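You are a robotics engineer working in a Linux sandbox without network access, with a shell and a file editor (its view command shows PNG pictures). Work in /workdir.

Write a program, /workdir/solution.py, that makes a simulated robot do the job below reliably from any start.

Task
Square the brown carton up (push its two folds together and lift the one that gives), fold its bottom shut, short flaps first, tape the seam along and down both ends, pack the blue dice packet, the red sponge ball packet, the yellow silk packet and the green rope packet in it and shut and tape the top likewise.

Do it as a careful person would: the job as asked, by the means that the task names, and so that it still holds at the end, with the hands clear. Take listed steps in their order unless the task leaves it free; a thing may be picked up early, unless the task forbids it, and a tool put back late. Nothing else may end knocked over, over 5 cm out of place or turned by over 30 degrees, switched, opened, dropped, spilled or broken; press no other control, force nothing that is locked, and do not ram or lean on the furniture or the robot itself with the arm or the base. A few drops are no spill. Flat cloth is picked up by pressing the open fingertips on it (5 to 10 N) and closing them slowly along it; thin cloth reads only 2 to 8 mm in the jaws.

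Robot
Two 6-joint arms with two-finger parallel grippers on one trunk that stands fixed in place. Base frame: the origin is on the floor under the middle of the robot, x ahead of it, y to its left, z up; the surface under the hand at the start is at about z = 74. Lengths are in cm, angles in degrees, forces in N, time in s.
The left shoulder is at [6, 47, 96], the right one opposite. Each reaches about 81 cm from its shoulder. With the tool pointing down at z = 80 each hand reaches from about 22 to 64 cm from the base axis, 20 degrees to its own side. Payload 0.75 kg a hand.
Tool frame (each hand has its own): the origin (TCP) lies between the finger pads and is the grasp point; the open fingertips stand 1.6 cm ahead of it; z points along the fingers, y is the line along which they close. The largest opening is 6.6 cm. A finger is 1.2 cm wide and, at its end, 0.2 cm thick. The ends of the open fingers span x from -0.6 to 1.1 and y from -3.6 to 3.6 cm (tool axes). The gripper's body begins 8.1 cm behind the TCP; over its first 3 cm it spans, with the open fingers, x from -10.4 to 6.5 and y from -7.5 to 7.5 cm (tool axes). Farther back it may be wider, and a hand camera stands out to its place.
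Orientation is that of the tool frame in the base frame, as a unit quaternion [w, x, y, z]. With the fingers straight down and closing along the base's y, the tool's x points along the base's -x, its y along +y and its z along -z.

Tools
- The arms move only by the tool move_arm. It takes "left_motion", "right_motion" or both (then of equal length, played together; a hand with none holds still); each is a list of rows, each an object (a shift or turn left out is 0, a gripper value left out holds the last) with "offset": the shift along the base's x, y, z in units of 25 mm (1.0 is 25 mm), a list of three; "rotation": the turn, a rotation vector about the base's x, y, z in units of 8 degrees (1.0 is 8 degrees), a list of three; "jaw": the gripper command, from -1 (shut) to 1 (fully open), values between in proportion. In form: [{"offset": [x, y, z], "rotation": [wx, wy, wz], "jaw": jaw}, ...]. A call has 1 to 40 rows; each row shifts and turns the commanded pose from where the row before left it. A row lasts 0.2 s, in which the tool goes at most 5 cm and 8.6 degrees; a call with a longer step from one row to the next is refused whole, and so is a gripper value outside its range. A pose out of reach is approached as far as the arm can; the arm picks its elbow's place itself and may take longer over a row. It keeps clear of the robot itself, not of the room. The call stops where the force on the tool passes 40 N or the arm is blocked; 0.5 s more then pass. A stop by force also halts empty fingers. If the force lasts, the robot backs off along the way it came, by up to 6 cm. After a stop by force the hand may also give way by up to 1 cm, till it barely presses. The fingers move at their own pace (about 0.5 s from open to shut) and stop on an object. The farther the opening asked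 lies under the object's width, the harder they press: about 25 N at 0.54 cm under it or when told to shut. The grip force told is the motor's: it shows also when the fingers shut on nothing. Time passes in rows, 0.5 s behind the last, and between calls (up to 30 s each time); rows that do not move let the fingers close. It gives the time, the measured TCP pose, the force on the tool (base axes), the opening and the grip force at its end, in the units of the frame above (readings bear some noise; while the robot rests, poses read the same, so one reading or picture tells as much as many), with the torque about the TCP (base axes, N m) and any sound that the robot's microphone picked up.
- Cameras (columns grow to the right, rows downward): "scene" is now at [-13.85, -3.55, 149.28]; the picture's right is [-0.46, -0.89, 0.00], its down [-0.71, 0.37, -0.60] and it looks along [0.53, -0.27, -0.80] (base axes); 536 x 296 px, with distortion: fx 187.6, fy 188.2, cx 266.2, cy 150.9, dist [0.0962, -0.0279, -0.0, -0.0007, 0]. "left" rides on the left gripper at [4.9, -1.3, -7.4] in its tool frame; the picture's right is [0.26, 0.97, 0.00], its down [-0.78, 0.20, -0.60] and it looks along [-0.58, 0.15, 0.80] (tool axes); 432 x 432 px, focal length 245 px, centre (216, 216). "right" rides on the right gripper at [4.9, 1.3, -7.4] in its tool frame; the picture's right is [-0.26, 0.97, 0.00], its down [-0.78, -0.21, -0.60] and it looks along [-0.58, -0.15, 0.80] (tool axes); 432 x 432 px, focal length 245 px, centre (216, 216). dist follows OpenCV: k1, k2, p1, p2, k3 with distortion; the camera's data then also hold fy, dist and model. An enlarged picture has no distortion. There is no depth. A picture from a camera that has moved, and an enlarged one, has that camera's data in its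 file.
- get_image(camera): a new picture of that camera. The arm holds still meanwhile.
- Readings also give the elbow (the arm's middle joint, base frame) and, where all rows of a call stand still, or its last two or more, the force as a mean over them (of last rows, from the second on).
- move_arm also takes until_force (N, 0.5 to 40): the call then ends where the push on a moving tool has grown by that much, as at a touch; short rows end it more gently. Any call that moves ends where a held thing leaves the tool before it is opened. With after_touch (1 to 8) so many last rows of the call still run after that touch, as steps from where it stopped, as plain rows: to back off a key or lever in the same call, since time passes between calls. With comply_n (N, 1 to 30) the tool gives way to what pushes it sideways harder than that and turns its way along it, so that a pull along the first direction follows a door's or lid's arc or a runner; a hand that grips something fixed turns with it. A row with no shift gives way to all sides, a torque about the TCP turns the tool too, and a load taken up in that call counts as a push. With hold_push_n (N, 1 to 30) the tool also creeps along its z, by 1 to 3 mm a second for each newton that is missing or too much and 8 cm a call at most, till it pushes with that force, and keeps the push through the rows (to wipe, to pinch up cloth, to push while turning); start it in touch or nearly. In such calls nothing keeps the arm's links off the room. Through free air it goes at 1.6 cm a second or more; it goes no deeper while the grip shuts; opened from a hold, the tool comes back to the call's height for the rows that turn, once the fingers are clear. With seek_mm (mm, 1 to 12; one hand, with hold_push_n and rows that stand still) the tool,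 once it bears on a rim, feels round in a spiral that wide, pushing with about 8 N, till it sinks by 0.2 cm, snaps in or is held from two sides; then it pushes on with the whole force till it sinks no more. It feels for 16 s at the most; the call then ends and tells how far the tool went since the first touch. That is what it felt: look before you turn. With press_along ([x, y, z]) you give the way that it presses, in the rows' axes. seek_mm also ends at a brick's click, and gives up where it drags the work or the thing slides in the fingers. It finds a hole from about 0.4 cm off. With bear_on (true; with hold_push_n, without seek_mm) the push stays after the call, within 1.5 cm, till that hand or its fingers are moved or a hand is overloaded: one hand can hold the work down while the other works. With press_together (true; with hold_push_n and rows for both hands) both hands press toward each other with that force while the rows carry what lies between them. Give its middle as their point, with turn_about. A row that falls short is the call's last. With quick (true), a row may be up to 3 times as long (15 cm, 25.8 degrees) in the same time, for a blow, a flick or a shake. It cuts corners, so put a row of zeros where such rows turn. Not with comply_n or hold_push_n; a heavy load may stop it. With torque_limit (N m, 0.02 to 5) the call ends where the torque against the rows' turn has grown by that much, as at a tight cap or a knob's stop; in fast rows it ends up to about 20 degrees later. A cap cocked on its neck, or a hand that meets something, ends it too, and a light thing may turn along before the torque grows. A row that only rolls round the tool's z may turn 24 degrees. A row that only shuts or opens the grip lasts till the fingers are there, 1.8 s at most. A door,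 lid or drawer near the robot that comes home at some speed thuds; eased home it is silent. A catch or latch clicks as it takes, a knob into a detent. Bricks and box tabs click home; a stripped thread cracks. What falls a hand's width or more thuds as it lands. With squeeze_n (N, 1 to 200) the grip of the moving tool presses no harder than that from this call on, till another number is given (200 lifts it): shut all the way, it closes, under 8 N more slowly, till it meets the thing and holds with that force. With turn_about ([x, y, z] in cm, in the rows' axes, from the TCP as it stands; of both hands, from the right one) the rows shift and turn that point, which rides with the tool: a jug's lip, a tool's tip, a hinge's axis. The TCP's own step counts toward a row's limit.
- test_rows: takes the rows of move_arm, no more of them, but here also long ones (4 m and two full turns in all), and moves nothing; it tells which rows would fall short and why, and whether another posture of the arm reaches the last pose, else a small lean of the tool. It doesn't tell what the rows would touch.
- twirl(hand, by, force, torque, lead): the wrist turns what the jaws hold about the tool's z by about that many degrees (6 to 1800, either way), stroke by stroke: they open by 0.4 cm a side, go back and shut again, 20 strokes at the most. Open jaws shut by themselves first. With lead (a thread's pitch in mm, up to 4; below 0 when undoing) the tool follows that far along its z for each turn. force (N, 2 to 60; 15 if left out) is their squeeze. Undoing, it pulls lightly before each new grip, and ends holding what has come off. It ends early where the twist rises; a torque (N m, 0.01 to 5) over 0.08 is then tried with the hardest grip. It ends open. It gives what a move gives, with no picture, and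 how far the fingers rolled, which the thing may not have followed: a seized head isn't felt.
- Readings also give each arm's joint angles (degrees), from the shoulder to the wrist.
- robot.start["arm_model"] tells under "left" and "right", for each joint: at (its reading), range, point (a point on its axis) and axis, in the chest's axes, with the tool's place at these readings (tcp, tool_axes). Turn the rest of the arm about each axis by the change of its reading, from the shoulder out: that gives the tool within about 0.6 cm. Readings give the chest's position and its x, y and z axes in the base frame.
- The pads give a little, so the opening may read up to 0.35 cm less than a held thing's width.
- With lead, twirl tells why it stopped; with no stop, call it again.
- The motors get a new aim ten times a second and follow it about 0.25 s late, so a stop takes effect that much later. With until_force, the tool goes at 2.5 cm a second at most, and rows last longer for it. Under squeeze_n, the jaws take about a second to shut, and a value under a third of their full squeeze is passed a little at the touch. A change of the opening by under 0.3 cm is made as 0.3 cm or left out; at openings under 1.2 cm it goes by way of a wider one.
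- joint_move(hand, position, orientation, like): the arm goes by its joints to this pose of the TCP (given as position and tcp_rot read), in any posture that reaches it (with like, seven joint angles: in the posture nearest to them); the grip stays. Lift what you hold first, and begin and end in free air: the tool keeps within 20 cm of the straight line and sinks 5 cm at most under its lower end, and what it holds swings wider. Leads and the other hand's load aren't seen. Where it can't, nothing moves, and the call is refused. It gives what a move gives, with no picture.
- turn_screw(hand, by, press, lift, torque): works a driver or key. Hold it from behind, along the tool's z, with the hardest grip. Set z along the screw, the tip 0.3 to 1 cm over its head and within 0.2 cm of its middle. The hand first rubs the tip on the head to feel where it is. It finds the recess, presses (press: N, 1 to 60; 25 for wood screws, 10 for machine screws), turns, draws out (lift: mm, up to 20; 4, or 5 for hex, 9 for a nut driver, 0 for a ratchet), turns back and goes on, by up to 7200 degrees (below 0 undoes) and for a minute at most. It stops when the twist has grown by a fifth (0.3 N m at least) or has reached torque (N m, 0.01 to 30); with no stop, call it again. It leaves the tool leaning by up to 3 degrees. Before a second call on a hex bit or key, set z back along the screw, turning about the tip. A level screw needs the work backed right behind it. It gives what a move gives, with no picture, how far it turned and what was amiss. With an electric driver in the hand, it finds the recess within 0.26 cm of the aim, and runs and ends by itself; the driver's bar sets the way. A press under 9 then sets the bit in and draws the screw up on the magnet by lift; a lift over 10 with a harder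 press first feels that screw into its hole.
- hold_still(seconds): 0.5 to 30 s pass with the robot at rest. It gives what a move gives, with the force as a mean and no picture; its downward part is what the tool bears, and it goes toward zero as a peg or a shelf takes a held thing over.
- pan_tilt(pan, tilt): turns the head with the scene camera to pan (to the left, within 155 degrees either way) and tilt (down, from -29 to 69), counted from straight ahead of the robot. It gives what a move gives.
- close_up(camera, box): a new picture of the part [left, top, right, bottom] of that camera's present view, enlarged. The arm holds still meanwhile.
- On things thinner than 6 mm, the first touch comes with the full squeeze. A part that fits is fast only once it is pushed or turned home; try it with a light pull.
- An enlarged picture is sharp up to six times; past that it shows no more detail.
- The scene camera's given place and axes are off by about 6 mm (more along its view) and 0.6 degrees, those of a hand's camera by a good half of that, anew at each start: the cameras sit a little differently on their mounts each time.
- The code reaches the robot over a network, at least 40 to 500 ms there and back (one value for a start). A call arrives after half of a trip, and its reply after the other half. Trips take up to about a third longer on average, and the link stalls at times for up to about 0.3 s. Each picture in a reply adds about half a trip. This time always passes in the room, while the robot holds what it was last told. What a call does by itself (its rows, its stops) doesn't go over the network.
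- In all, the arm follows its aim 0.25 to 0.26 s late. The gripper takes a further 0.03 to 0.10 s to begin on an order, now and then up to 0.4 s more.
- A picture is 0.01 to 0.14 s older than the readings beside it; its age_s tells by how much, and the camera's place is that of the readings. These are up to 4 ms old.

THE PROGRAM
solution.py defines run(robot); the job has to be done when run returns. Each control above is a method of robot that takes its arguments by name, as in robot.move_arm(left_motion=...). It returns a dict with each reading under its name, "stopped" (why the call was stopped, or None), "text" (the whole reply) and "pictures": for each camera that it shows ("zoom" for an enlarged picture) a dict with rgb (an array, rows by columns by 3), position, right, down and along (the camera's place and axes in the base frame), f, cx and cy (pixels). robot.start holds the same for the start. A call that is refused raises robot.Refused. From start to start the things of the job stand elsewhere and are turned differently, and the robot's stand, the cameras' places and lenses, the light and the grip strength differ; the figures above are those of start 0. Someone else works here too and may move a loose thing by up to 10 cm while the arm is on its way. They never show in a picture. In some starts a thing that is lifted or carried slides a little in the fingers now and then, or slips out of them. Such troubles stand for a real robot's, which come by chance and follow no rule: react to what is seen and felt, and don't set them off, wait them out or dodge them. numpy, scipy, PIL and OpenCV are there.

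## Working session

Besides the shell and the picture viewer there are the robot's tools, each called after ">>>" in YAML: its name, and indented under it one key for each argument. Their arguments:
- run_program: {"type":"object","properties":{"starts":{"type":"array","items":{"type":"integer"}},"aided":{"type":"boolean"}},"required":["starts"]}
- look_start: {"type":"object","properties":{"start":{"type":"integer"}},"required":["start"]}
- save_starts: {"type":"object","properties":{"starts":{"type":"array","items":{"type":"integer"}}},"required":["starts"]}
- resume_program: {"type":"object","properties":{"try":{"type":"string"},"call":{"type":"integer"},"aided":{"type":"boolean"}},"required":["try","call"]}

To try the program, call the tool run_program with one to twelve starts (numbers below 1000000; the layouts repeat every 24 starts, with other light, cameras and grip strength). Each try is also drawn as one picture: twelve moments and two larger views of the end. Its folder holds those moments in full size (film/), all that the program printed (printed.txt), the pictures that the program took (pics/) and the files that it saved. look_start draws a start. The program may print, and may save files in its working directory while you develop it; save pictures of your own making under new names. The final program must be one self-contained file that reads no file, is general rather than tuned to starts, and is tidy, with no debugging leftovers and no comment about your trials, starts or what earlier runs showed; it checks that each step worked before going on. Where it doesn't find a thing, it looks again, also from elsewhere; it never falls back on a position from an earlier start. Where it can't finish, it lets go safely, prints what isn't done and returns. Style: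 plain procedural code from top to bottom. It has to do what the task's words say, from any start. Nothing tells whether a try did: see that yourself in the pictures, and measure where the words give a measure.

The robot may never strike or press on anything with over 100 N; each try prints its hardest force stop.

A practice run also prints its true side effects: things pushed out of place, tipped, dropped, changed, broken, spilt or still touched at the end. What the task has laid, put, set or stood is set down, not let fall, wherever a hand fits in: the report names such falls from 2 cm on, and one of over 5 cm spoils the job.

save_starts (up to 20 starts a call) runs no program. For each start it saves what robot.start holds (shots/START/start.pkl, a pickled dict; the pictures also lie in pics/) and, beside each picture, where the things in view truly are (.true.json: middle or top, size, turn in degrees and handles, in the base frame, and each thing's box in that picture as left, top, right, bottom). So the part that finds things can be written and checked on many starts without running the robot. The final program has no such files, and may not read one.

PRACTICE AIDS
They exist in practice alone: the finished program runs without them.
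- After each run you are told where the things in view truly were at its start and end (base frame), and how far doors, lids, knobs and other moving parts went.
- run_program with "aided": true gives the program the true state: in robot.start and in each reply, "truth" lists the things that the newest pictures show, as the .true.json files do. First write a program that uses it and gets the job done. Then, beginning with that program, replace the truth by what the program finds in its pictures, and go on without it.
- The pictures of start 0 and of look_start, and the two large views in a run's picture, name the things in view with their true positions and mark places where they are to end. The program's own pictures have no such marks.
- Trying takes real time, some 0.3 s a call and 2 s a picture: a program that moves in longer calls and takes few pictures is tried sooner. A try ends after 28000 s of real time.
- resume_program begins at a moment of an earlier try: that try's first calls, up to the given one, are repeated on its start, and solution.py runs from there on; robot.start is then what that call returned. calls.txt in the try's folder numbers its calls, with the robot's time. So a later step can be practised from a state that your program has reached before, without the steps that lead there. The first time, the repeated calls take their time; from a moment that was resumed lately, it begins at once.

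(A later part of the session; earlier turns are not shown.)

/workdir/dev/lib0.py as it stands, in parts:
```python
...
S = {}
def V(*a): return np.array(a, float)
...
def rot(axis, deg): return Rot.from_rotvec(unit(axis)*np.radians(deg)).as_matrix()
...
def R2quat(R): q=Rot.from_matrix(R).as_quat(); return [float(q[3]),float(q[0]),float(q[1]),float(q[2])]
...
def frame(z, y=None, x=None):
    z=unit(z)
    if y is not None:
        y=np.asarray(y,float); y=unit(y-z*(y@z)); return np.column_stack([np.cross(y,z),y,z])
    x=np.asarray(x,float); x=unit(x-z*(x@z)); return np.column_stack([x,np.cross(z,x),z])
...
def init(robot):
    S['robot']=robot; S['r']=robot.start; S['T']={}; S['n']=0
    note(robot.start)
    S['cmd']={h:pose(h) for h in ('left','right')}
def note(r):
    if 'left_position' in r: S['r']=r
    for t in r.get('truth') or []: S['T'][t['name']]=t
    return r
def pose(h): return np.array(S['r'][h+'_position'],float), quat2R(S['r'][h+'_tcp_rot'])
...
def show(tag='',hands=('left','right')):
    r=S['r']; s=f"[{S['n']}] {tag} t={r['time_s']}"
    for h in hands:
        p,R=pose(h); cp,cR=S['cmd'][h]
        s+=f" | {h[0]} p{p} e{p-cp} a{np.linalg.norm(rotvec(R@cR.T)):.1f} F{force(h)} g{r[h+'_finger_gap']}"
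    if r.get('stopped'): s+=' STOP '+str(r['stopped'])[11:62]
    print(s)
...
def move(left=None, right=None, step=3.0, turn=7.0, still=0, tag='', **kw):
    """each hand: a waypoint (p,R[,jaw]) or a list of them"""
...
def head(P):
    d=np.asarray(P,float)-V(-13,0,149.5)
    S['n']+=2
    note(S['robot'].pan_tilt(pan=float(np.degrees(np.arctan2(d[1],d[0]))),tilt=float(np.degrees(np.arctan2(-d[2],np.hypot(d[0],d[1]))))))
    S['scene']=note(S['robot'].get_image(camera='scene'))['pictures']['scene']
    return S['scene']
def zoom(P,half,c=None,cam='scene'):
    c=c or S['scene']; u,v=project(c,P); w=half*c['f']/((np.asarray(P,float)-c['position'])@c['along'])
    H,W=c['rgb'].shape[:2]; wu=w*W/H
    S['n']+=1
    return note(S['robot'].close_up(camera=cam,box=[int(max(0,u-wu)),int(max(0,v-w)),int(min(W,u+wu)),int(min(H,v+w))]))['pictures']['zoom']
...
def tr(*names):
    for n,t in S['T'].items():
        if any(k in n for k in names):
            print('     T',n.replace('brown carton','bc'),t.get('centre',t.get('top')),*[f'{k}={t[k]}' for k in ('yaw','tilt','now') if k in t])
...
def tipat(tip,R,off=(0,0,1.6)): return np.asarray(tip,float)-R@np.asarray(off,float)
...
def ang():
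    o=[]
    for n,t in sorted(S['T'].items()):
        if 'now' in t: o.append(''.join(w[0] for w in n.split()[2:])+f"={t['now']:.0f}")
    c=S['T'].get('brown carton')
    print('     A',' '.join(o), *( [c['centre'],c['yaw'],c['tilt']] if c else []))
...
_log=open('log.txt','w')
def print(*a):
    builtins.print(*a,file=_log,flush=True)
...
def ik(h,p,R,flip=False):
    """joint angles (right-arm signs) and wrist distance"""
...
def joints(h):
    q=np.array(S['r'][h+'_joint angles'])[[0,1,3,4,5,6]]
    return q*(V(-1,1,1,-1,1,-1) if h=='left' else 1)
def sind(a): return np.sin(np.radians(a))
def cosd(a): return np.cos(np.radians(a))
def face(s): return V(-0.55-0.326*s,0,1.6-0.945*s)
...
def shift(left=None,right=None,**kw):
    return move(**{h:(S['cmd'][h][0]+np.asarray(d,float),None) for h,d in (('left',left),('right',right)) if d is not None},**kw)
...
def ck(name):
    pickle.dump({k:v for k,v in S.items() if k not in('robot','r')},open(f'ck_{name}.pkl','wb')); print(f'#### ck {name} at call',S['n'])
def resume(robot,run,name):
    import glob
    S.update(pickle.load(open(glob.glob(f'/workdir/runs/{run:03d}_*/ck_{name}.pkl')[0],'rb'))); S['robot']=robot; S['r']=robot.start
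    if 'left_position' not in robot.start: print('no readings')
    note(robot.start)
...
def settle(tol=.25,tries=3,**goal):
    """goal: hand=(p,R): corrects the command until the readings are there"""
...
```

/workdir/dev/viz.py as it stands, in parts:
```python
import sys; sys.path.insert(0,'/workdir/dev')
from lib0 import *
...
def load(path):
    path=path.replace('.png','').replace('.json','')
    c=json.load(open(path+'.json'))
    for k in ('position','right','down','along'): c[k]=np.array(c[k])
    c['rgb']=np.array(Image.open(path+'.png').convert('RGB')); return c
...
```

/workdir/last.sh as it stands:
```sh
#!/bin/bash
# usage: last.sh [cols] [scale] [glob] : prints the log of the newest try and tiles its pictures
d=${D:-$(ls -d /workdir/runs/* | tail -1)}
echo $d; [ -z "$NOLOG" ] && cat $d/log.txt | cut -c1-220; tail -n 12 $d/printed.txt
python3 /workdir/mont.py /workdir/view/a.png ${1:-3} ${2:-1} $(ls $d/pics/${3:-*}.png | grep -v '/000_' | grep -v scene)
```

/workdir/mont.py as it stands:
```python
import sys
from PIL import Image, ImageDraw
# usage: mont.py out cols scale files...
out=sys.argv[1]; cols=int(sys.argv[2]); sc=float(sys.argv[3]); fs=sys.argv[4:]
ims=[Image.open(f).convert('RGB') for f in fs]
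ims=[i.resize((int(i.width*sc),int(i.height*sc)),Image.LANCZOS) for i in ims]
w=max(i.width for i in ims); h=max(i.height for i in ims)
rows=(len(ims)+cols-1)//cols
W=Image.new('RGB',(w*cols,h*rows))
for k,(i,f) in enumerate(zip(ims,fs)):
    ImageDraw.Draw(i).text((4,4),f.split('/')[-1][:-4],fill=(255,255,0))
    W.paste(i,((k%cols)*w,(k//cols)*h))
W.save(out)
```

```bash
cd /workdir; ./last.sh 4 .7
```

```text
/workdir/runs/020_start21
[8]  t=13.4 | l p[37.4  8.2 76. ] e[0.8 1.3 0.4] a0.8 F[-14.4  21.7  16.3] g0.0 | r p[ 38.3 -30.8  76. ] e[ 0.2 -2.6  0.4] a2.3 F[ -7.7 -19.    1.6] g6.61
span 37.43515431859886
[9] 13 t=16.8 | l p[37.5  8.2 76. ] e[0.9 1.2 0.4] a1.0 F[-10.6  19.4  14.8] g0.0 | r p[ 38.2 -30.5  78. ] e[ 0.1 -2.8 -0.5] a3.5 F[  0.8 -13.5  -7.4] g6.61
     A bbf=0 btf=0 bw=169 fbf=0 ftf=0 lbf=0 ltf=0 lw=11 rbf=-0 [38.2, -4.2, 74.2] -90.0 0
[11] 28 t=19.2 | l p[37.6  8.2 76. ] e[1.  1.3 0.4] a1.4 F[-8.4 17.7 13.6] g0.0 | r p[ 38.3 -29.2  81.9] e[ 0.3 -2.9 -0.2] a3.3 F[  0.2 -13.9  -4. ] g6.61
     A bbf=0 btf=0 bw=154 fbf=0 ftf=0 lbf=0 ltf=0 lw=26 rbf=-0 [38.3, -4.2, 74.2] -90.0 0
[13] 45 t=20.9 | l p[38.7  7.2 75.9] e[0. 0. 0.] a0.0 F[ 3.1 -2.1  5.1] g0.0 | r p[ 38.7 -28.8  84.7] e[0. 0. 0.] a0.0 F[ 1.8 -1.8  4.3] g6.61 STOP row 5 (left hand): the force on the tool passed its
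[14] 60 t=22.8 | l p[39.1  6.5 75.8] e[0. 0. 0.] a0.0 F[ 4.5 -4.   0.6] g0.0 | r p[ 38.7 -29.   85.4] e[0. 0. 0.] a0.0 F[4.8 0.2 1.1] g6.61 STOP row 7 (left hand): the force on the tool passed its
     A bbf=0 btf=0 bw=140 fbf=0 ftf=0 lbf=0 ltf=0 lw=40 rbf=-0 [39.5, -6.0, 74.3] -92.0 1
[16] 76 t=24.8 | l p[39.8  5.6 75.9] e[0. 0. 0.] a0.0 F[ 1.9 -1.8  1.2] g0.0 | r p[ 39.1 -28.9  86.4] e[0. 0. 0.] a0.0 F[3.4 0.5 2.2] g6.61 STOP row 7 (left hand): the force on the tool passed its
     A bbf=0 btf=0 bw=135 fbf=0 ftf=0 lbf=0 ltf=0 lw=45 rbf=-0 [40.0, -7.0, 74.3] -92.0 1
[18] 78 t=28.0 | l p[41.3  3.7 77. ] e[ 4.4  5.1 -1.4] a5.7 F[-6.6 33.7  8.2] g0.0 | r p[ 39.6 -27.8  88.7] e[ 1.6 -3.1  1.4] a4.1 F[ -8.2 -21.8  24.8] g6.61
     A bbf=0 btf=0 bw=115 fbf=0 ftf=0 lbf=0 ltf=0 lw=65 rbf=-0 rw=65 [41.0, -9.3, 74.9] -94.0 4
[20] 85 t=29.2 | l p[41.6  3.7 77.3] e[0. 0. 0.] a0.0 F[-5.   6.8  1.9] g0.0 | r p[ 39.8 -27.3  89.3] e[0. 0. 0.] a0.0 F[5.2 2.8 0.7] g6.61 STOP row 3 (right hand): the force on the tool passed it
     A bbf=0 btf=0 bw=113 fbf=0 ftf=0 lbf=0 ltf=0 lw=67 rbf=-0 rw=67 [41.1, -9.3, 75.0] -94.0 4
[22] 100 t=32.6 | l p[38.5  1.5 80.1] e[ 1.7  1.1 -1. ] a2.6 F[ 8.5 -2.2 -9.1] g0.0 | r p[ 38.8 -18.3  90.2] e[1.  0.6 3. ] a4.9 F[-4.2 -6.5 29.8] g6.55
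     A bbf=0 btf=0 bw=60 fbf=1 ftf=0 lbf=0 ltf=0 lw=120 rbf=-0 rw=120 [39.0, -11.4, 76.7] -90.0 14
#### ck held at call 23
[24]  t=34.9 | l p[36.7  6.8 83.9] e[ 0.1 -0.6 -0.2] a0.4 F[ 7.2 -7.4 -8.3] g0.0
     A bbf=0 btf=0 bw=52 fbf=1 ftf=0 lbf=0 ltf=0 lw=128 rbf=-0 rtf=-0 rw=128 [38.0, -16.3, 74.2] -91.0 0
[27] 112 t=37.9 | r p[ 37.7 -16.5  86.8] e[ 0.  -0.3  0.2] a0.6 F[ -6.9 -10.5   1.4] g6.61
     A bbf=0 btf=0 bw=45 fbf=1 ftf=0 lbf=0 ltf=0 lw=135 rbf=-0 rtf=-0 rw=135 [37.7, -16.0, 74.2] -92.0 0
[29] 124 t=39.3 | r p[ 38.2 -14.5  86.7] e[ 0.7 -0.7  1. ] a1.8 F[ -7.5 -13.3  12.7] g6.58
     A bbf=0 btf=0 bw=45 fbf=1 ftf=0 lbf=0 ltf=0 lw=135 rbf=-0 rtf=-0 rw=135 [38.3, -13.9, 74.2] -94.0 0
[31] 136 t=40.8 | r p[ 38.9 -12.4  86.6] e[ 1.4 -0.6  2.5] a3.7 F[-10.8 -17.   25.1] g6.58
     A bbf=0 btf=0 bw=45 fbf=1 ftf=0 lbf=0 ltf=0 lw=135 rbf=-0 rtf=-0 rw=135 [39.1, -11.8, 74.2] -96.0 0
[33] 147 t=42.1 | r p[ 39.3 -11.3  86.5] e[0. 0. 0.] a0.0 F[ 7.9 11.3  3.7] g6.61 STOP row 4 (right hand): the force on the tool passed it
     A bbf=0 btf=0 bw=45 fbf=1 ftf=0 lbf=0 ltf=0 lw=135 rbf=-0 rtf=-0 rw=135 [39.5, -10.6, 74.2] -98.0 0
[35] 130 t=43.9 | r p[ 37.7 -14.   86.7] e[0.1 0.4 0.5] a1.1 F[ 8.  11.4  6.6] g6.61
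[36] 110 t=46.0 | r p[ 37.6 -19.2  88.8] e[-0.2  0.3 -0.2] a0.8 F[ 9.  11.8 -1.4] g6.58
[37] 90 t=48.2 | r p[ 37.8 -25.1  90.6] e[-0.2  0.4  0.4] a0.8 F[5.  9.4 5.5] g6.58
     A bbf=0 btf=0 bw=76 fbf=1 ftf=2 lbf=0 ltf=0 lw=123 rbf=-0 rtf=-0 rw=104 [38.3, -17.3, 74.3] -97.0 2
     A bbf=0 btf=0 bw=89 fbf=1 ftf=1 lbf=0 ltf=0 lw=91 rbf=-0 rtf=-0 rw=91 [38.3, -17.3, 74.2] -97.0 0
#### ck square at call 41
```

```bash
cd /workdir; cat > dev/s2.py <<'E'
def rowlist(steps): return [{'offset':[float(v) for v in np.asarray(d)/2.5],'rotation':[float(v) for v in np.asarray(w)/8]} for d,w in steps]
def raw(tag='',**kw):
    r=note(S['robot'].move_arm(**kw)); S['n']+=1
    hs=[h for h in('left','right') if h+'_motion' in kw]
    for h in hs: S['cmd'][h]=pose(h)
    show(tag,hs)
    extra=[l for l in r['text'].split('\n') if not l.startswith(('time_s','left_','right_','chest','head','left joints','right joints','stops so far','stopped in'))]
    if extra: print('     >>',' / '.join(extra))
    return r
def roll(M,u,corners,az,grip,goal=None,cone=33,dbg=True):
    """M: middle of the wall band; corners: outline (far, up) about M; turns the near side up"""
    w=np.cross(Z,u); ax=-u
    def look(t=''):
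        if dbg: zoom(M+Z*5,23); ang()
    up=rot(ax,az)@Z
    P=M+w*grip[0]+Z*grip[1]
    tool={}
    for h,s in (('left',1),('right',-1)):
        z=s*u*cosd(cone)-up*sind(cone); R=frame(z,x=-up); tool[h]=(P-s*u*11.35,R,s)
    def at(h,back,lift=0):
        c,R,s=tool[h]; return (tipat(c-s*u*back+Z*lift,R,face(0)),R,1)
    move(left=at('left',4,12),right=at('right',4,12))
    move(left=at('left',2.5),right=at('right',2.5))
    settle(left=at('left',2.0)[:2],right=at('right',2.0)[:2]); show('settled'); head(M); look()
    shift(left=u*2.6,right=-u*2.6,step=.6,tag='close'); look()
    steps=[]; z0=M[2]
    def low(a): return max(-(rot(ax,a)@(w*c[0]+Z*c[1]))[2] for c in corners)
    A=np.linspace(0,90,13)
    steps+= [(np.zeros(3),np.zeros(3))]*6
    steps+= [(Z*1.25,np.zeros(3))]*2
    for a,b in zip(A[:-1],A[1:]):
        steps.append((Z*(low(b)-low(a))+(0 if goal is None else (goal-M)*V(1,1,0)/12),ax*(b-a)))
    steps+= [(-Z*.7,np.zeros(3))]*4
    about=M-pose('right')[0]
    raw('roll',left_motion=rowlist(steps),right_motion=rowlist(steps),hold_push_n=8,press_together=True,turn_about=[float(v) for v in about]); look()
    shift(left=-u*5,right=u*5,step=1,tag='open'); look()
    shift(left=Z*12-u*3,right=Z*12+u*3,tag=None); look()
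def run(robot):
    resume(robot,20,'square')
    c=S['T']['brown carton']; u=rot(Z,c['yaw'])[:,0]; M=V(*c['centre'][:2],81.85)
    roll(M,u,[(a,b) for a in(-12.5,12.5) for b in(-7.85,7.85)],-50,(0,1.5),goal=V(40,-15,0))
    ck('stood')
E
cat dev/lib0.py dev/s2.py > solution.py; tail -2 runs/020_start21/calls.txt
```

```text
40 55.0 s hold_still
41 55.0 s close_up
```

>>> resume_program:
  try: "020_start21"
  call: 41
  aided: true

```text
start 21: the program ran to its end; ended at 72 s after 16 calls; force stops 5, the hardest at 40 N; side effects: none; picture: runs/021_start21/film.png
truly, at the start (base frame, cm): brown carton middle [37.4, -4.2, 74.2], turned -88.0 degrees; blue dice packet middle [34.2, 18.6, 76.0], turned -86.0 degrees; brown carton inside top [33.0, -4.3, 81.8], turned -88.0 degrees; red sponge ball packet middle [40.6, 24.2, 76.5], turned -91.0 degrees; yellow silk packet middle [47.3, 19.4, 75.8], turned -87.0 degrees; green rope packet middle [53.5, 23.5, 76.3], turned -92.0 degrees; brown carton left bottom flap middle [28.8, -1.0, 74.8], turned to 0.0 degrees (shut 90.0, open 0.0); brown carton front bottom flap middle [28.5, -4.5, 74.2], turned to 0.0 degrees (shut 90.0, open 0.0); stock tray middle [43.7, 21.3, 74.6], turned -89.0 degrees; brown carton left wall middle [37.3, -0.7, 74.8], turned to 2.0 degrees (shut 90.0, open 0.0); brown carton back bottom flap middle [29.1, -19.5, 75.1], turned to 0.0 degrees (shut 90.0, open 0.0); brown carton back wall middle [38.0, -19.2, 75.1], turned to 178.0 degrees (shut 90.0, open 0.0); brown carton left top flap middle [45.8, -0.4, 74.8], turned to 0.0 degrees (shut 90.0, open 0.0); brown carton front top flap middle [46.3, -3.9, 74.2], turned to 0.0 degrees (shut 90.0, open 0.0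); brown carton back top flap middle [46.8, -18.8, 75.1], turned to 0.0 degrees (shut 90.0, open 0.0); red tape gun middle [44.3, -37.6, 76.9], turned 12.0 degrees
truly, at the end (base frame, cm): brown carton middle [38.3, -17.3, 74.2], turned -97.0 degrees; blue dice packet middle [34.2, 18.6, 76.0], turned -86.0 degrees; red sponge ball packet middle [40.6, 24.2, 76.5], turned -91.0 degrees; yellow silk packet middle [47.3, 19.4, 75.8], turned -87.0 degrees; green rope packet middle [53.5, 23.5, 76.3], turned -92.0 degrees; brown carton back top flap middle [47.2, -18.1, 89.5], turned to 0.0 degrees (shut 90.0, open 0.0); brown carton back wall middle [38.4, -17.0, 89.5], turned to 88.9 degrees (shut 90.0, open 0.0); brown carton left top flap middle [48.2, -7.1, 81.9], turned to 0.0 degrees (shut 90.0, open 0.0); brown carton left wall middle [39.7, -6.1, 81.9], turned to 91.1 degrees (shut 90.0, open 0.0); brown carton right top flap middle [45.4, -29.3, 81.9], turned to -0.0 degrees (shut 90.0, open 0.0); brown carton back bottom flap middle [29.6, -15.9, 89.5], turned to 0.0 degrees (shut 90.0, open 0.0); brown carton right wall middle [37.0, -28.3, 81.9], turned to 91.1 degrees (shut 90.0, open 0.0); brown carton left bottom flap middle [31.3, -5.0, 81.9], turned to 0.0 degrees (shut 90.0, open 0.0); red tape gun middle [45.0, -38.0, 76.9], turned 11.0 degrees; brown carton right bottom flap middle [28.5, -27.2, 81.9], turned to -0.0 degrees (shut 90.0, open 0.0); carton leaflet middle [75.0, 1.0, 87.3], turned -97.0 degrees
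truly, parts that move: brown carton left bottom flap turns from 90 (shut) to 0 (open) degrees: 0 at the start, 0 to 0 on the way, 0 at the end; brown carton front bottom flap turns from 90 (shut) to 0 (open) degrees: 0 at the start, 0 to 0.9 on the way, 0.8 at the end; brown carton left wall turns from 90 (shut) to 0 (open) degrees: 2 at the start, 2 to 135.1 on the way, 91.1 at the end; brown carton back bottom flap turns from 90 (shut) to 0 (open) degrees: 0 at the start, 0 to 0 on the way, 0 at the end; brown carton back wall turns from 90 (shut) to 0 (open) degrees: 178 at the start, 45 to 178 on the way, 88.9 at the end; brown carton left top flap turns from 90 (shut) to 0 (open) degrees: 0 at the start, 0 to 0 on the way, 0 at the end; brown carton front top flap turns from 90 (shut) to 0 (open) degrees: 0 at the start, 0 to 1.8 on the way, 1.2 at the end; brown carton back top flap turns from 90 (shut) to 0 (open) degrees: 0 at the start, 0 to 0 on the way, 0 at the end
```

```bash
cd /workdir; ./last.sh 3 1
```

```text
/workdir/runs/021_start21
[42]  t=59.5 | l p[40.3  0.1 95.5] e[ 0.3  0.5 -0.1] a7.3 F[-7.4  7.2  1. ] g6.61 | r p[ 36.3 -33.5  96.8] e[0. 0. 0.] a0.0 F[1.  2.  3.6] g6.61
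     >> right hand out of reach, approached as far as the arm can: row 19 (row 19: joint 6 at its end (1 is at the shoulder); short by 0.3 cm and 4.0 degrees)
[43]  t=60.2 | l p[40.3  0.1 95.2] e[0. 0. 0.] a0.0 F[-5.8  5.8  3.8] g6.61 | r p[ 36.4 -33.6  96.8] e[0. 0. 0.] a0.0 F[0.4 1.9 3.4] g6.61
     >> left hand out of reach, approached as far as the arm can: row 1 (row 1: joint 6 at its end (1 is at the shoulder); short by 2.0 cm and 0.0 degrees) / right hand out of reach, approached as far as the arm can: row
[46] settled t=62.5 | l p[40.4 -0.3 94.2] e[0. 0. 0.] a0.0 F[-6.6  7.6  2.7] g6.61 | r p[ 36.3 -33.5  96.6] e[0. 0. 0.] a0.0 F[ 0.4 -1.9  4.5] g6.61
     A bbf=0 btf=0 bw=89 fbf=1 ftf=1 lbf=0 ltf=0 lw=91 rbf=-0 rtf=-0 rw=91 [38.3, -17.3, 74.2] -97.0 0
[50] close t=65.4 | l p[40.3 -2.9 94.5] e[ 0.2 -0.   0.3] a0.7 F[-7.5  9.6  1.5] g6.61 | r p[ 36.2 -31.1  96.2] e[-0.4 -0.2 -0.4] a1.0 F[-5.9 -2.8 -0.9] g6.61
     A bbf=0 btf=0 bw=89 fbf=1 ftf=1 lbf=0 ltf=0 lw=91 rbf=-0 rtf=-0 rw=91 [38.3, -17.3, 74.2] -97.0 0
[52] roll t=68.8 | l p[49.  -7.5 99.6] e[0. 0. 0.] a0.0 F[-10.4   8.8  -0.4] g6.61 | r p[ 47.9 -26.5 101. ] e[0. 0. 0.] a0.0 F[-9.7 -1.1 -1.1] g6.61
     >> left hand out of reach, approached as far as the arm can: row 14 (row 14: the arm is stretched; short by 0.9 cm and 4.0 degrees)
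     A bbf=0 btf=0 bw=89 fbf=1 ftf=1 lbf=0 ltf=0 lw=91 rbf=-0 rtf=-0 rw=91 [38.3, -17.3, 74.2] -97.0 0
[54] open t=70.7 | l p[49.5 -2.9 98.2] e[-0.1 -0.3 -1.5] a1.3 F[ 23.9 -16.5  -0.3] g6.61 | r p[ 47.8 -31.5 100.3] e[ 0.5 -0.1 -0.7] a1.2 F[11.9  0.8 -1.9] g6.61
     A bbf=0 btf=0 bw=89 fbf=1 ftf=1 lbf=0 ltf=0 lw=91 rbf=-0 rtf=-0 rw=91 [38.3, -17.3, 74.2] -97.0 0
     A bbf=0 btf=0 bw=89 fbf=1 ftf=1 lbf=0 ltf=0 lw=91 rbf=-0 rtf=-0 rw=91 [38.3, -17.3, 74.2] -97.0 0
#### ck stood at call 57
```

View /workdir/view/a.png

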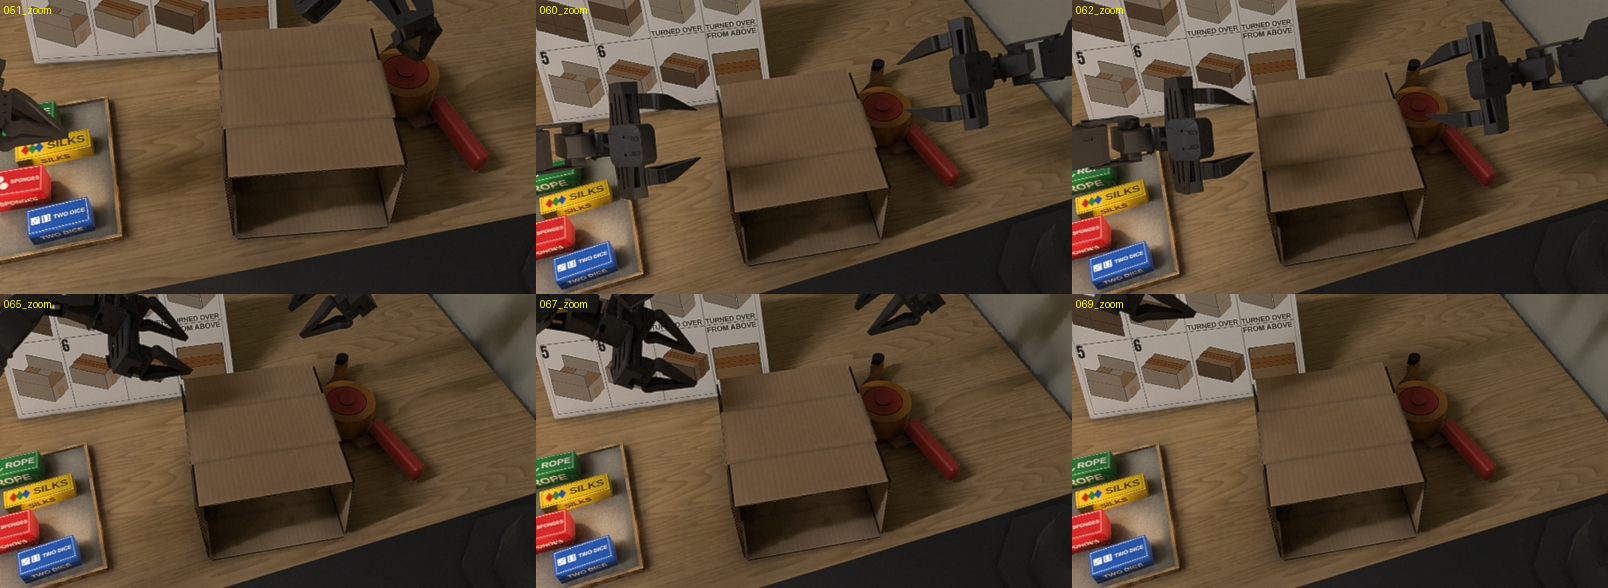

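```bash
cd /workdir; python3 - <<'E'
import pickle,numpy as np
s=pickle.load(open('shots/21/start.pkl','rb'))
for h in ('left','right'):
    m=s['arm_model'][h]
    print(h,{k:v for k,v in m.items() if k!='joints'} if isinstance(m,dict) else '')
    for j in m['joints']: print('  ',j)
print(s['right_joint angles'],s['left_joint angles'])
E
cat dev/kin.py | head -40; grep -n "out of reach" runs/021_start21/log.txt | cut -c1-400
```

```text
left {'at': [41.11, 9.17, 0.0, 80.76, -0.03, 90.97, 40.91], 'range': [[-175.0, 175.0], [-104.0, 70.0], [0.0, 0.0], [2.0, 178.0], [-175.0, 175.0], [-105.0, 126.0], [-175.0, 175.0]], 'point': [[6.0, 47.0, -4.81], [6.0, 47.0, 0.0], [6.0, 47.0, 0.0], [14.03, 39.99, 28.67], [29.1, 26.84, 28.7], [36.63, 20.26, 28.71], [36.51, 20.38, 18.24]], 'axis': [[0.0, 0.0, -1.0], [0.6576, 0.7534, 0.0], [0.0, 0.0, 0.0], [0.6576, 0.7534, 0.0], [-0.7534, 0.6576, -0.0013], [0.6576, 0.7534, 0.0005], [0.0114, -0.0107, 0.9999]], 'slides': [False, False, False, False, False, False, False], 'tcp': [36.41, 20.48, 8.74], 'tool_axes': [[-0.9999, 0.0027, 0.0106], [0.0028, 0.9999, 0.0106], [-0.0106, 0.0107, -0.9999]]}
import numpy as np, pickle
from scipy.spatial.transform import Rotation as Rot
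def rot(a,d): return Rot.from_rotvec(np.array(a,float)/np.linalg.norm(a)*np.radians(d)).as_matrix()
s=pickle.load(open('/workdir/shots/0/start.pkl','rb'))
for h in ('left','right'):
    m=s['arm_model'][h]
    P=np.array(m['point']); A=np.array(m['axis']); t=np.array(m['tcp']); R=np.array(m['tool_axes']).T
    for j in range(7):
        if np.linalg.norm(A[j])<.5: continue
        Q=rot(A[j],-m['at'][j])
        for k in range(j+1,7):
            P[k]=P[j]+Q@(P[k]-P[j]); A[k]=Q@A[k]
        t=P[j]+Q@(t-P[j]); R=Q@R
    print(h); print(np.round(P,2)); print(np.round(A,2)); print(np.round(t,2)); print(np.round(R,2))
2:     >> right hand out of reach, approached as far as the arm can: row 19 (row 19: joint 6 at its end (1 is at the shoulder); short by 0.3 cm and 4.0 degrees)
4:     >> left hand out of reach, approached as far as the arm can: row 1 (row 1: joint 6 at its end (1 is at the shoulder); short by 2.0 cm and 0.0 degrees) / right hand out of reach, approached as far as the arm can: row 1 (row 1: joint 6 at its end (1 is at the shoulder); short by 2.5 cm and 2.0 degrees)
10:     >> left hand out of reach, approached as far as the arm can: row 14 (row 14: the arm is stretched; short by 0.9 cm and 4.0 degrees)Traceback (most recent call last):
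  File "<stdin>", line 6, in <module>
KeyError: 'joints'
```

```bash
cd /workdir; python3 dev/kin.py; python3 - <<'E'
import pickle,numpy as np,re
s=pickle.load(open('shots/21/start.pkl','rb'))
m=s['arm_model']['right']; print(m['at'],m['range'])
E
cat > /tmp/t.py <<'E'
import sys; sys.path.insert(0,'/workdir/dev'); import os; os.chdir('/tmp')
exec(open('/workdir/dev/lib0.py').read().replace("def print(*a):","def print_(*a):"))
u=rot(Z,-97)[:,0]; w=np.cross(Z,u); M=V(38.3,-17.3,81.85)
for az in(-50,-20,10,40):
  for h,s in(('left',1),('right',-1)):
    up=rot(-u,az)@Z; R=frame(s*u*cosd(33)-up*sind(33),x=-up); p=tipat(M+Z*1.5-s*u*11.35,R,face(0))
    print(az,h,ik(h,p,R))
E
python3 /tmp/t.py
```

```text
left
[[ 6.   47.   -4.81]
 [ 6.   47.    0.  ]
 [ 6.   47.    0.  ]
 [11.96 47.   30.  ]
 [11.95 47.   49.99]
 [11.95 47.   60.  ]
 [11.95 47.   70.47]]
[[ 0.  0. -1.]
 [-0.  1.  0.]
 [ 0.  0.  0.]
 [-0.  1. -0.]
 [ 0. -0. -1.]
 [-0.  1. -0.]
 [ 0. -0. -1.]]
[11.94 47.   79.97]
[[ 1.  0. -0.]
 [-0.  1.  0.]
 [ 0. -0.  1.]]
right
[[  6.   -47.    -4.8 ]
 [  6.   -47.     0.  ]
 [  6.   -47.     0.  ]
 [ 11.96 -47.    30.  ]
 [ 11.95 -47.01  50.  ]
 [ 11.95 -47.    60.  ]
 [ 11.95 -47.    70.47]]
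[[ 0.  0.  1.]
 [ 0.  1.  0.]
 [ 0.  0.  0.]
 [ 0.  1. -0.]
 [ 0. -0.  1.]
 [-0.  1.  0.]
 [-0. -0.  1.]]
[ 11.95 -47.    79.97]
[[ 1. -0. -0.]
 [ 0.  1. -0.]
 [ 0.  0.  1.]]
[61.2, 19.75, 0.0, 66.48, -0.05, 94.56, 60.89] [[-175.0, 175.0], [-104.0, 70.0], [0.0, 0.0], [2.0, 178.0], [-175.0, 175.0], [-105.0, 126.0], [-175.0, 175.0]]
-50 left (array([ -51. ,   42.6,   98.8, -146.3,   34.5, -146.8]), np.float64(43.75309486562039))
-50 right (array([  3.5,  25.4, 151. , 125.8,  67.4, 128.2]), np.float64(20.842393499987804))
-20 left (array([-46.9,  42.6,  89.4, -98.2,  32. , 144.6]), np.float64(47.025676703180345))
-20 right (array([  1.5,  19. , 142.6,  99.3,  54.3, 177.8]), np.float64(24.936659515842337))
10 left (array([-42.8,  49.2,  74.4, -73.5,  50.1,  97.1]), np.float64(51.60354307244791))
10 right (array([  -0.1,   23. ,  130.4,   74.5,   61.1, -137.4]), np.float64(30.659429499428622))
40 left (array([-39.6,  60.9,  55.6, -71.3,  70.9,  66.1]), np.float64(56.10601895681076))
40 right (array([  -1.1,   32.5,  118.1,   63.5,   76.5, -106. ]), np.float64(36.106018438870706))
```

```bash
cd /workdir; cat >> dev/lib0.py <<'E'
def goto(h,p,R,flip=False,tag='goto'):
    q,d=ik(h,p,R,flip); q=q*(V(-1,1,1,-1,1,-1) if h=='left' else 1)
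    like=[float(v) for v in (q[0],q[1],0,q[2],q[3],q[4],q[5])]
    S['n']+=1
    r=note(S['robot'].joint_move(hand=h,position=[float(v) for v in p],orientation=R2quat(R),like=like))
    S['cmd'][h]=(np.array(p,float),R)
    if tag is not None: show(tag,[h]); print('     q',joints(h),'want',ik(h,p,R,flip)[0])
    return r
E
python3 - <<'E'
s=open('/workdir/dev/s2.py').read()
s=s.replace("""    up=rot(ax,az)@Z
""","").replace("""    for h,s in (('left',1),('right',-1)):
""","""    for h,s,a in (('left',1,az[0]),('right',-1,az[1])):
        up=rot(ax,a)@Z
""").replace("move(left=at('left',4,12),right=at('right',4,12))","""for h in tool: goto(h,*at(h,5,12)[:2],flip=True)
    move(left=(None,None,1),right=(None,None,1),tag=None)""").replace("],-50,(0,1.5)","],(-55,-30),(0,1.5)")
open('/workdir/dev/s2.py','w').write(s)
E
cat dev/lib0.py dev/s2.py > solution.py
```

```text
(no output)
```

>>> resume_program:
  try: "020_start21"
  call: 41
  aided: true

```text
start 21: the program ran to its end; ended at 78 s after 17 calls; force stops 0; side effects: post carton right is still touched; picture: runs/022_start21/film.png
truly, at the start (base frame, cm): brown carton middle [37.4, -4.2, 74.2], turned -88.0 degrees; blue dice packet middle [34.2, 18.6, 76.0], turned -86.0 degrees; brown carton inside top [33.0, -4.3, 81.8], turned -88.0 degrees; red sponge ball packet middle [40.6, 24.2, 76.5], turned -91.0 degrees; yellow silk packet middle [47.3, 19.4, 75.8], turned -87.0 degrees; green rope packet middle [53.5, 23.5, 76.3], turned -92.0 degrees; brown carton left bottom flap middle [28.8, -1.0, 74.8], turned to 0.0 degrees (shut 90.0, open 0.0); brown carton front bottom flap middle [28.5, -4.5, 74.2], turned to 0.0 degrees (shut 90.0, open 0.0); stock tray middle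 [43.7, 21.3, 74.6], turned -89.0 degrees; brown carton left wall middle [37.3, -0.7, 74.8], turned to 2.0 degrees (shut 90.0, open 0.0); brown carton back bottom flap middle [29.1, -19.5, 75.1], turned to 0.0 degrees (shut 90.0, open 0.0); brown carton back wall middle [38.0, -19.2, 75.1], turned to 178.0 degrees (shut 90.0, open 0.0); brown carton left top flap middle [45.8, -0.4, 74.8], turned to 0.0 degrees (shut 90.0, open 0.0); brown carton front top flap middle [46.3, -3.9, 74.2], turned to 0.0 degrees (shut 90.0, open 0.0); brown carton back top flap middle [46.8, -18.8, 75.1], turned to 0.0 degrees (shut 90.0, open 0.0); red tape gun middle [44.3, -37.6, 76.9], turned 12.0 degrees
truly, at the end (base frame, cm): brown carton middle [43.0, -21.8, 80.4], turned -93.0 degrees; blue dice packet middle [34.2, 18.6, 76.0], turned -86.0 degrees; red sponge ball packet middle [40.6, 24.2, 76.5], turned -91.0 degrees; yellow silk packet middle [47.3, 19.4, 75.8], turned -87.0 degrees; green rope packet middle [53.5, 23.5, 76.3], turned -92.0 degrees; brown carton right wall middle [42.7, -28.5, 93.9], turned to 74.5 degrees (shut 90.0, open 0.0); brown carton right bottom flap middle [34.2, -28.0, 93.9], turned to 0.8 degrees (shut 90.0, open 0.0); brown carton right top flap middle [51.1, -28.9, 93.9], turned to 1.0 degrees (shut 90.0, open 0.0); brown carton back wall middle [43.3, -16.7, 94.8], turned to 105.5 degrees (shut 90.0, open 0.0); brown carton back bottom flap middle [34.4, -16.2, 94.8], turned to 0.0 degrees (shut 90.0, open 0.0); brown carton left wall middle [43.7, -10.0, 81.3], turned to 74.5 degrees (shut 90.0, open 0.0); brown carton back top flap middle [52.2, -17.2, 94.9], turned to -0.2 degrees (shut 90.0, open 0.0); brown carton left bottom flap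 middle [35.2, -9.6, 81.3], turned to 0.2 degrees (shut 90.0, open 0.0); brown carton left top flap middle [52.2, -10.5, 81.3], turned to -0.0 degrees (shut 90.0, open 0.0); brown carton front bottom flap middle [34.2, -21.3, 80.4], turned to 0.7 degrees (shut 90.0, open 0.0); red tape gun middle [45.0, -38.0, 76.9], turned 11.0 degrees
truly, parts that move: brown carton left bottom flap turns from 90 (shut) to 0 (open) degrees: 0 at the start, 0 to 0.2 on the way, 0.2 at the end; brown carton front bottom flap turns from 90 (shut) to 0 (open) degrees: 0 at the start, 0 to 0.8 on the way, 0.7 at the end; brown carton left wall turns from 90 (shut) to 0 (open) degrees: 2 at the start, 2 to 91.1 on the way, 74.5 at the end; brown carton back bottom flap turns from 90 (shut) to 0 (open) degrees: 0 at the start, 0 to 0 on the way, 0 at the end; brown carton back wall turns from 90 (shut) to 0 (open) degrees: 178 at the start, 88.9 to 178 on the way, 105.5 at the end; brown carton left top flap turns from 90 (shut) to 0 (open) degrees: 0 at the start, 0 to 0 on the way, -0 at the end; brown carton front top flap turns from 90 (shut) to 0 (open) degrees: 0 at the start, 0 to 1 on the way, 0.9 at the end; brown carton back top flap turns from 90 (shut) to 0 (open) degrees: 0 at the start, -0.2 to 0 on the way, -0.2 at the end
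```

```bash
cd /workdir; ./last.sh 3 1
```

```text
/workdir/runs/022_start21
[42] goto t=58.3 | l p[40.   0.9 94.6] e[-0.1  0.4 -1. ] a1.3 F[-7.3  6.9  1.5] g0.0
     q [-46.3  22.8 109.2  47.5 -29.4  23.9] want [-46.4  22.4 108.4  47.3 -29.8  23.8]
[43] goto t=62.0 | r p[ 36.  -35.1  95.2] e[ 0.1  0.1 -0.5] a0.8 F[ 8.5  0.8 -5.1] g6.61
     q [ -10.1   -6.8  143.2 -101.5  -60.    16.4] want [ -10.3   -7.8  143.4 -101.3  -60.5   16.6]
[45]  t=64.7 | l p[39.6 -1.2 82.5] e[-0.2  0.7 -1. ] a1.6 F[-5.9  6.1  6.9] g6.61 | r p[ 35.9 -32.7  83.5] e[-0.3 -0.  -0.2] a0.8 F[-2.4 -0.3  4.6] g6.61
[47] settled t=66.2 | l p[39.6 -2.4 83.5] e[-0.4  0.5 -0.9] a1.2 F[-5.5  7.3  5. ] g6.61 | r p[ 36.2 -32.2  83.6] e[-0.5  0.  -0.5] a1.1 F[-3.9 -0.8  1.4] g6.61
     A bbf=0 btf=0 bw=89 fbf=1 ftf=1 lbf=0 ltf=0 lw=91 rbf=-0 rtf=-0 rw=91 [38.3, -17.3, 74.2] -97.0 0
[51] close t=69.1 | l p[41.1 -3.9 83.3] e[ 1.4  1.6 -1.1] a2.3 F[-5.9 12.8  5.6] g6.61 | r p[ 37.  -30.4  83.6] e[-0.  -0.8 -0.5] a1.7 F[-5.7 -5.4  3.9] g6.61
     A bbf=0 btf=0 bw=102 fbf=1 ftf=1 lbf=0 ltf=0 lw=78 rbf=-0 rtf=-0 rw=78 [38.1, -17.2, 75.6] -97.0 8
[53] roll t=74.4 | l p[43.2 -8.5 86.6] e[0. 0. 0.] a0.0 F[-4.   6.6  3.9] g6.61 | r p[ 40.8 -22.2  86.8] e[0. 0. 0.] a0.0 F[-8.3 -5.9  7.4] g6.61
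     >> left hand out of reach, approached as far as the arm can: row 23 (row 23: joint 2 at its end (1 is at the shoulder); short by 0.4 cm and 0.0 degrees)
     A bbf=0 btf=0 bw=164 fbf=1 ftf=1 lbf=0 ltf=0 lw=16 rbf=1 rtf=-0 rw=16 [45.5, -14.5, 82.2] -104.0 47
[55] open t=76.0 | l p[42.9 -4.1 84.7] e[-0.9 -0.6 -1.9] a1.7 F[ 20.  -14.9  -8. ] g6.61 | r p[ 40.  -26.4  86. ] e[-0.2  0.8 -0.8] a1.0 F[10.1  1.5 -9.4] g6.58
     A bbf=0 btf=0 bw=121 fbf=1 ftf=1 lbf=0 ltf=-0 lw=59 rbf=1 rtf=1 rw=59 [44.2, -17.5, 81.5] -99.0 42
     A bbf=0 btf=-0 bw=106 fbf=1 ftf=1 lbf=0 ltf=-0 lw=74 rbf=1 rtf=1 rw=74 [43.0, -21.8, 80.4] -93.0 35
#### ck stood at call 58
```

View /workdir/view/a.png

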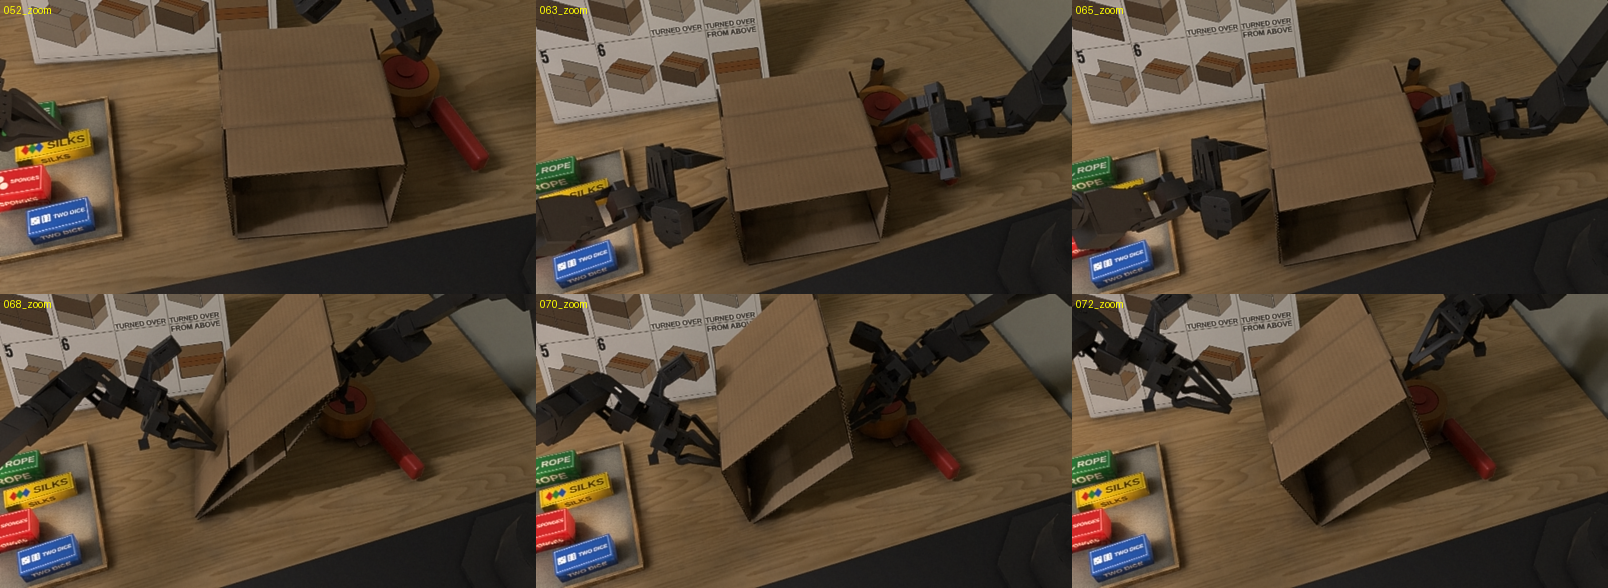

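```bash
cd /workdir; sed -n 42,53p runs/022_start21/calls.txt | tr '\n' ';'; cat > dev/e12.py <<'E'
def run(robot):
    init(robot)
    M=V(38.3,-17.3,81.85); u=rot(Z,-97)[:,0]
    head(M)
    def look(t=''):
        zoom(M+Z*2,20); ang(); tr('left wall','right wall')
    def tips(h):
        p,R=pose(h); return [np.round(p+R@V(-.55,s*3.4,1.6)-M,1)@np.column_stack([u,np.cross(Z,u),Z]) for s in(-1,1)]
    for i in range(6):
        shift(left=u*.45,right=-u*.45,step=.5); print(tips('left'),tips('right')); look()
E
cat dev/lib0.py dev/e12.py > solution.py
```

```text
42 58.3 s joint_move;43 62.0 s joint_move;44 63.1 s move_arm;45 64.7 s move_arm;46 65.5 s move_arm;47 66.2 s move_arm;48 67.4 s pan_tilt;49 67.4 s get_image;50 67.5 s close_up;51 69.1 s move_arm;52 69.2 s close_up;53 74.4 s move_arm;
```

>>> resume_program:
  try: "022_start21"
  call: 47
  aided: true

```text
start 21: the program ran to its end; ended at 73 s after 14 calls; force stops 0; side effects: post carton right is still touched; post carton left is still touched; picture: runs/023_start21/film.png
truly, at the start (base frame, cm): brown carton middle [37.4, -4.2, 74.2], turned -88.0 degrees; blue dice packet middle [34.2, 18.6, 76.0], turned -86.0 degrees; brown carton inside top [33.0, -4.3, 81.8], turned -88.0 degrees; red sponge ball packet middle [40.6, 24.2, 76.5], turned -91.0 degrees; yellow silk packet middle [47.3, 19.4, 75.8], turned -87.0 degrees; green rope packet middle [53.5, 23.5, 76.3], turned -92.0 degrees; brown carton left bottom flap middle [28.8, -1.0, 74.8], turned to 0.0 degrees (shut 90.0, open 0.0); brown carton front bottom flap middle [28.5, -4.5, 74.2], turned to 0.0 degrees (shut 90.0, open 0.0); stock tray middle [43.7, 21.3, 74.6], turned -89.0 degrees; brown carton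 left wall middle [37.3, -0.7, 74.8], turned to 2.0 degrees (shut 90.0, open 0.0); brown carton back bottom flap middle [29.1, -19.5, 75.1], turned to 0.0 degrees (shut 90.0, open 0.0); brown carton back wall middle [38.0, -19.2, 75.1], turned to 178.0 degrees (shut 90.0, open 0.0); brown carton left top flap middle [45.8, -0.4, 74.8], turned to 0.0 degrees (shut 90.0, open 0.0); brown carton front top flap middle [46.3, -3.9, 74.2], turned to 0.0 degrees (shut 90.0, open 0.0); brown carton back top flap middle [46.8, -18.8, 75.1], turned to 0.0 degrees (shut 90.0, open 0.0); red tape gun middle [44.3, -37.6, 76.9], turned 12.0 degrees
truly, at the end (base frame, cm): brown carton middle [38.3, -17.3, 76.0], turned -97.0 degrees; blue dice packet middle [34.2, 18.6, 76.0], turned -86.0 degrees; red sponge ball packet middle [40.6, 24.2, 76.5], turned -91.0 degrees; yellow silk packet middle [47.3, 19.4, 75.8], turned -87.0 degrees; green rope packet middle [53.5, 23.5, 76.3], turned -92.0 degrees; brown carton left wall middle [39.6, -6.8, 81.9], turned to 76.4 degrees (shut 90.0, open 0.0); brown carton right wall middle [36.8, -28.7, 85.4], turned to 76.4 degrees (shut 90.0, open 0.0); brown carton left bottom flap middle [31.2, -5.8, 81.9], turned to 0.0 degrees (shut 90.0, open 0.0); brown carton right bottom flap middle [28.4, -27.7, 85.4], turned to -0.0 degrees (shut 90.0, open 0.0); brown carton right top flap middle [45.3, -29.8, 85.4], turned to -0.0 degrees (shut 90.0, open 0.0); brown carton left top flap middle [48.0, -7.9, 81.9], turned to 0.0 degrees (shut 90.0, open 0.0); brown carton back wall middle [38.2, -18.3, 91.3], turned to 103.6 degrees (shut 90.0, open 0.0); red tape gun middle [45.0, -38.0, 76.9], turned 11.0 degrees; brown carton front bottom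 flap middle [29.5, -16.1, 76.0], turned to 0.8 degrees (shut 90.0, open 0.0); brown carton back bottom flap middle [29.3, -17.2, 91.3], turned to 0.0 degrees (shut 90.0, open 0.0); brown carton front top flap middle [47.1, -18.4, 76.0], turned to 1.2 degrees (shut 90.0, open 0.0)
truly, parts that move: brown carton left bottom flap turns from 90 (shut) to 0 (open) degrees: 0 at the start, 0 to 0 on the way, 0 at the end; brown carton front bottom flap turns from 90 (shut) to 0 (open) degrees: 0 at the start, 0 to 0.8 on the way, 0.8 at the end; brown carton left wall turns from 90 (shut) to 0 (open) degrees: 2 at the start, 2 to 91.1 on the way, 76.4 at the end; brown carton back bottom flap turns from 90 (shut) to 0 (open) degrees: 0 at the start, 0 to 0 on the way, 0 at the end; brown carton back wall turns from 90 (shut) to 0 (open) degrees: 178 at the start, 88.9 to 178 on the way, 103.6 at the end; brown carton left top flap turns from 90 (shut) to 0 (open) degrees: 0 at the start, 0 to 0 on the way, 0 at the end; brown carton front top flap turns from 90 (shut) to 0 (open) degrees: 0 at the start, 0 to 1.2 on the way, 1.2 at the end; brown carton back top flap turns from 90 (shut) to 0 (open) degrees: 0 at the start, 0 to 0 on the way, 0 at the end
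```

```bash
cd /workdir; ./last.sh 3 1
```

```text
/workdir/runs/023_start21
[3]  t=68.2 | l p[39.7 -2.8 83.6] e[0.1 0.  0.1] a0.2 F[-6.   8.5  5.2] g6.61 | r p[ 36.2 -31.8  83.6] e[ 0.  -0.   0.1] a0.3 F[-1.7 -0.7  2.3] g6.61
[array([-13. ,  -2. ,  -1.3]), array([-12.9,   1.8,   4.3])] [array([13. ,  2.9,  3.1]), array([13. , -3. , -0.3])]
     A bbf=0 btf=0 bw=90 fbf=1 lbf=0 ltf=0 lw=90 rbf=-0 rtf=-0 rw=90 [38.3, -17.3, 74.2] -97.0 0
     T bc left wall [39.7, -6.2, 81.9] now=90.2
     T bc right wall [37.0, -28.4, 81.9] now=90.2
[5]  t=69.1 | l p[39.6 -3.2 83.5] e[0.1 0.1 0. ] a0.1 F[-5.4  7.8  4.8] g6.61 | r p[ 36.3 -31.2  83.6] e[0.  0.1 0.1] a0.3 F[-4.8 -1.3  4.7] g6.61
[array([-12.5,  -2. ,  -1.3]), array([-12.5,   1.9,   4.2])] [array([12.4,  2.8,  3.1]), array([12.5, -3. , -0.3])]
     A bbf=0 btf=0 bw=92 fbf=1 lbf=0 ltf=0 lw=88 rbf=-0 rtf=-0 rw=88 [38.3, -17.3, 74.2] -97.0 0
     T bc left wall [39.7, -6.4, 81.9] now=88.5
     T bc right wall [36.9, -28.6, 81.9] now=88.5
[7]  t=69.9 | l p[39.5 -3.6 83.5] e[0.1 0.1 0. ] a0.1 F[-6.3  9.2  5. ] g6.61 | r p[ 36.3 -30.8  83.6] e[-0.   0.   0.1] a0.4 F[-4.9 -0.5  5. ] g6.61
[array([-12.1,  -2.1,  -1.3]), array([-12.1,   1.8,   4.2])] [array([12. ,  2.8,  3.1]), array([12.1, -3.1, -0.3])]
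     A bbf=0 btf=0 bw=94 fbf=1 lbf=0 ltf=0 lw=86 rbf=-0 rtf=-0 rw=86 [38.3, -17.3, 74.2] -97.0 0
     T bc left wall [39.6, -6.7, 81.9] now=86.2
     T bc right wall [36.9, -28.9, 81.8] now=86.2
[9]  t=70.8 | l p[39.9 -3.9 83.5] e[ 0.5  0.3 -0. ] a0.7 F[-6.2 10.3  5.8] g6.61 | r p[ 36.6 -30.8  83.6] e[ 0.2 -0.4  0. ] a0.7 F[-4.9 -4.7  2.9] g6.61
[array([-11.9,  -1.7,  -1.4]), array([-12. ,   2.3,   4.2])] [array([12. ,  3.1,  3.1]), array([11.9, -2.8, -0.3])]
     A bbf=0 btf=0 bw=95 fbf=1 lbf=0 ltf=0 lw=85 rbf=-0 rtf=-0 rw=85 [38.4, -17.3, 74.2] -97.0 0
     T bc left wall [39.6, -6.8, 81.9] now=85.2
     T bc right wall [37.0, -29.0, 81.8] now=85.2
[11]  t=71.7 | l p[40.5 -3.9 83.3] e[ 1.1  0.7 -0.2] a1.5 F[-7.  13.2  5.7] g6.61 | r p[ 36.8 -30.8  83.5] e[ 0.3 -0.8 -0. ] a1.0 F[-5.3 -5.7  3. ] g6.61
[array([-11.9,  -1.1,  -1.6]), array([-11.9,   2.9,   4. ])] [array([12. ,  3.4,  3. ]), array([11.9, -2.6, -0.4])]
     A bbf=0 btf=0 bw=95 fbf=1 lbf=0 ltf=0 lw=85 rbf=-0 rtf=-0 rw=85 [38.3, -17.3, 74.2] -97.0 0
     T bc left wall [39.6, -6.8, 81.9] now=85.2
     T bc right wall [36.9, -29.0, 81.9] now=85.1
[13]  t=72.5 | l p[41.1 -3.9 83.3] e[ 1.8  1.2 -0.2] a2.1 F[-6.1 13.7  6. ] g6.61 | r p[ 36.9 -30.5  83.5] e[ 0.4 -1.  -0. ] a1.5 F[-6.1 -6.   3.2] g6.61
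[array([-12. ,  -0.4,  -1.6]), array([-12.1,   3.4,   4. ])] [array([11.7,  3.4,  3. ]), array([11.6, -2.5, -0.4])]
     A bbf=0 btf=0 bw=101 fbf=1 lbf=0 ltf=0 lw=79 rbf=-0 rtf=-0 rw=79 [38.2, -17.3, 75.6] -98.0 7
     T bc left wall [39.6, -6.7, 81.9] now=78.9
     T bc right wall [36.7, -28.7, 84.6] now=78.9
```

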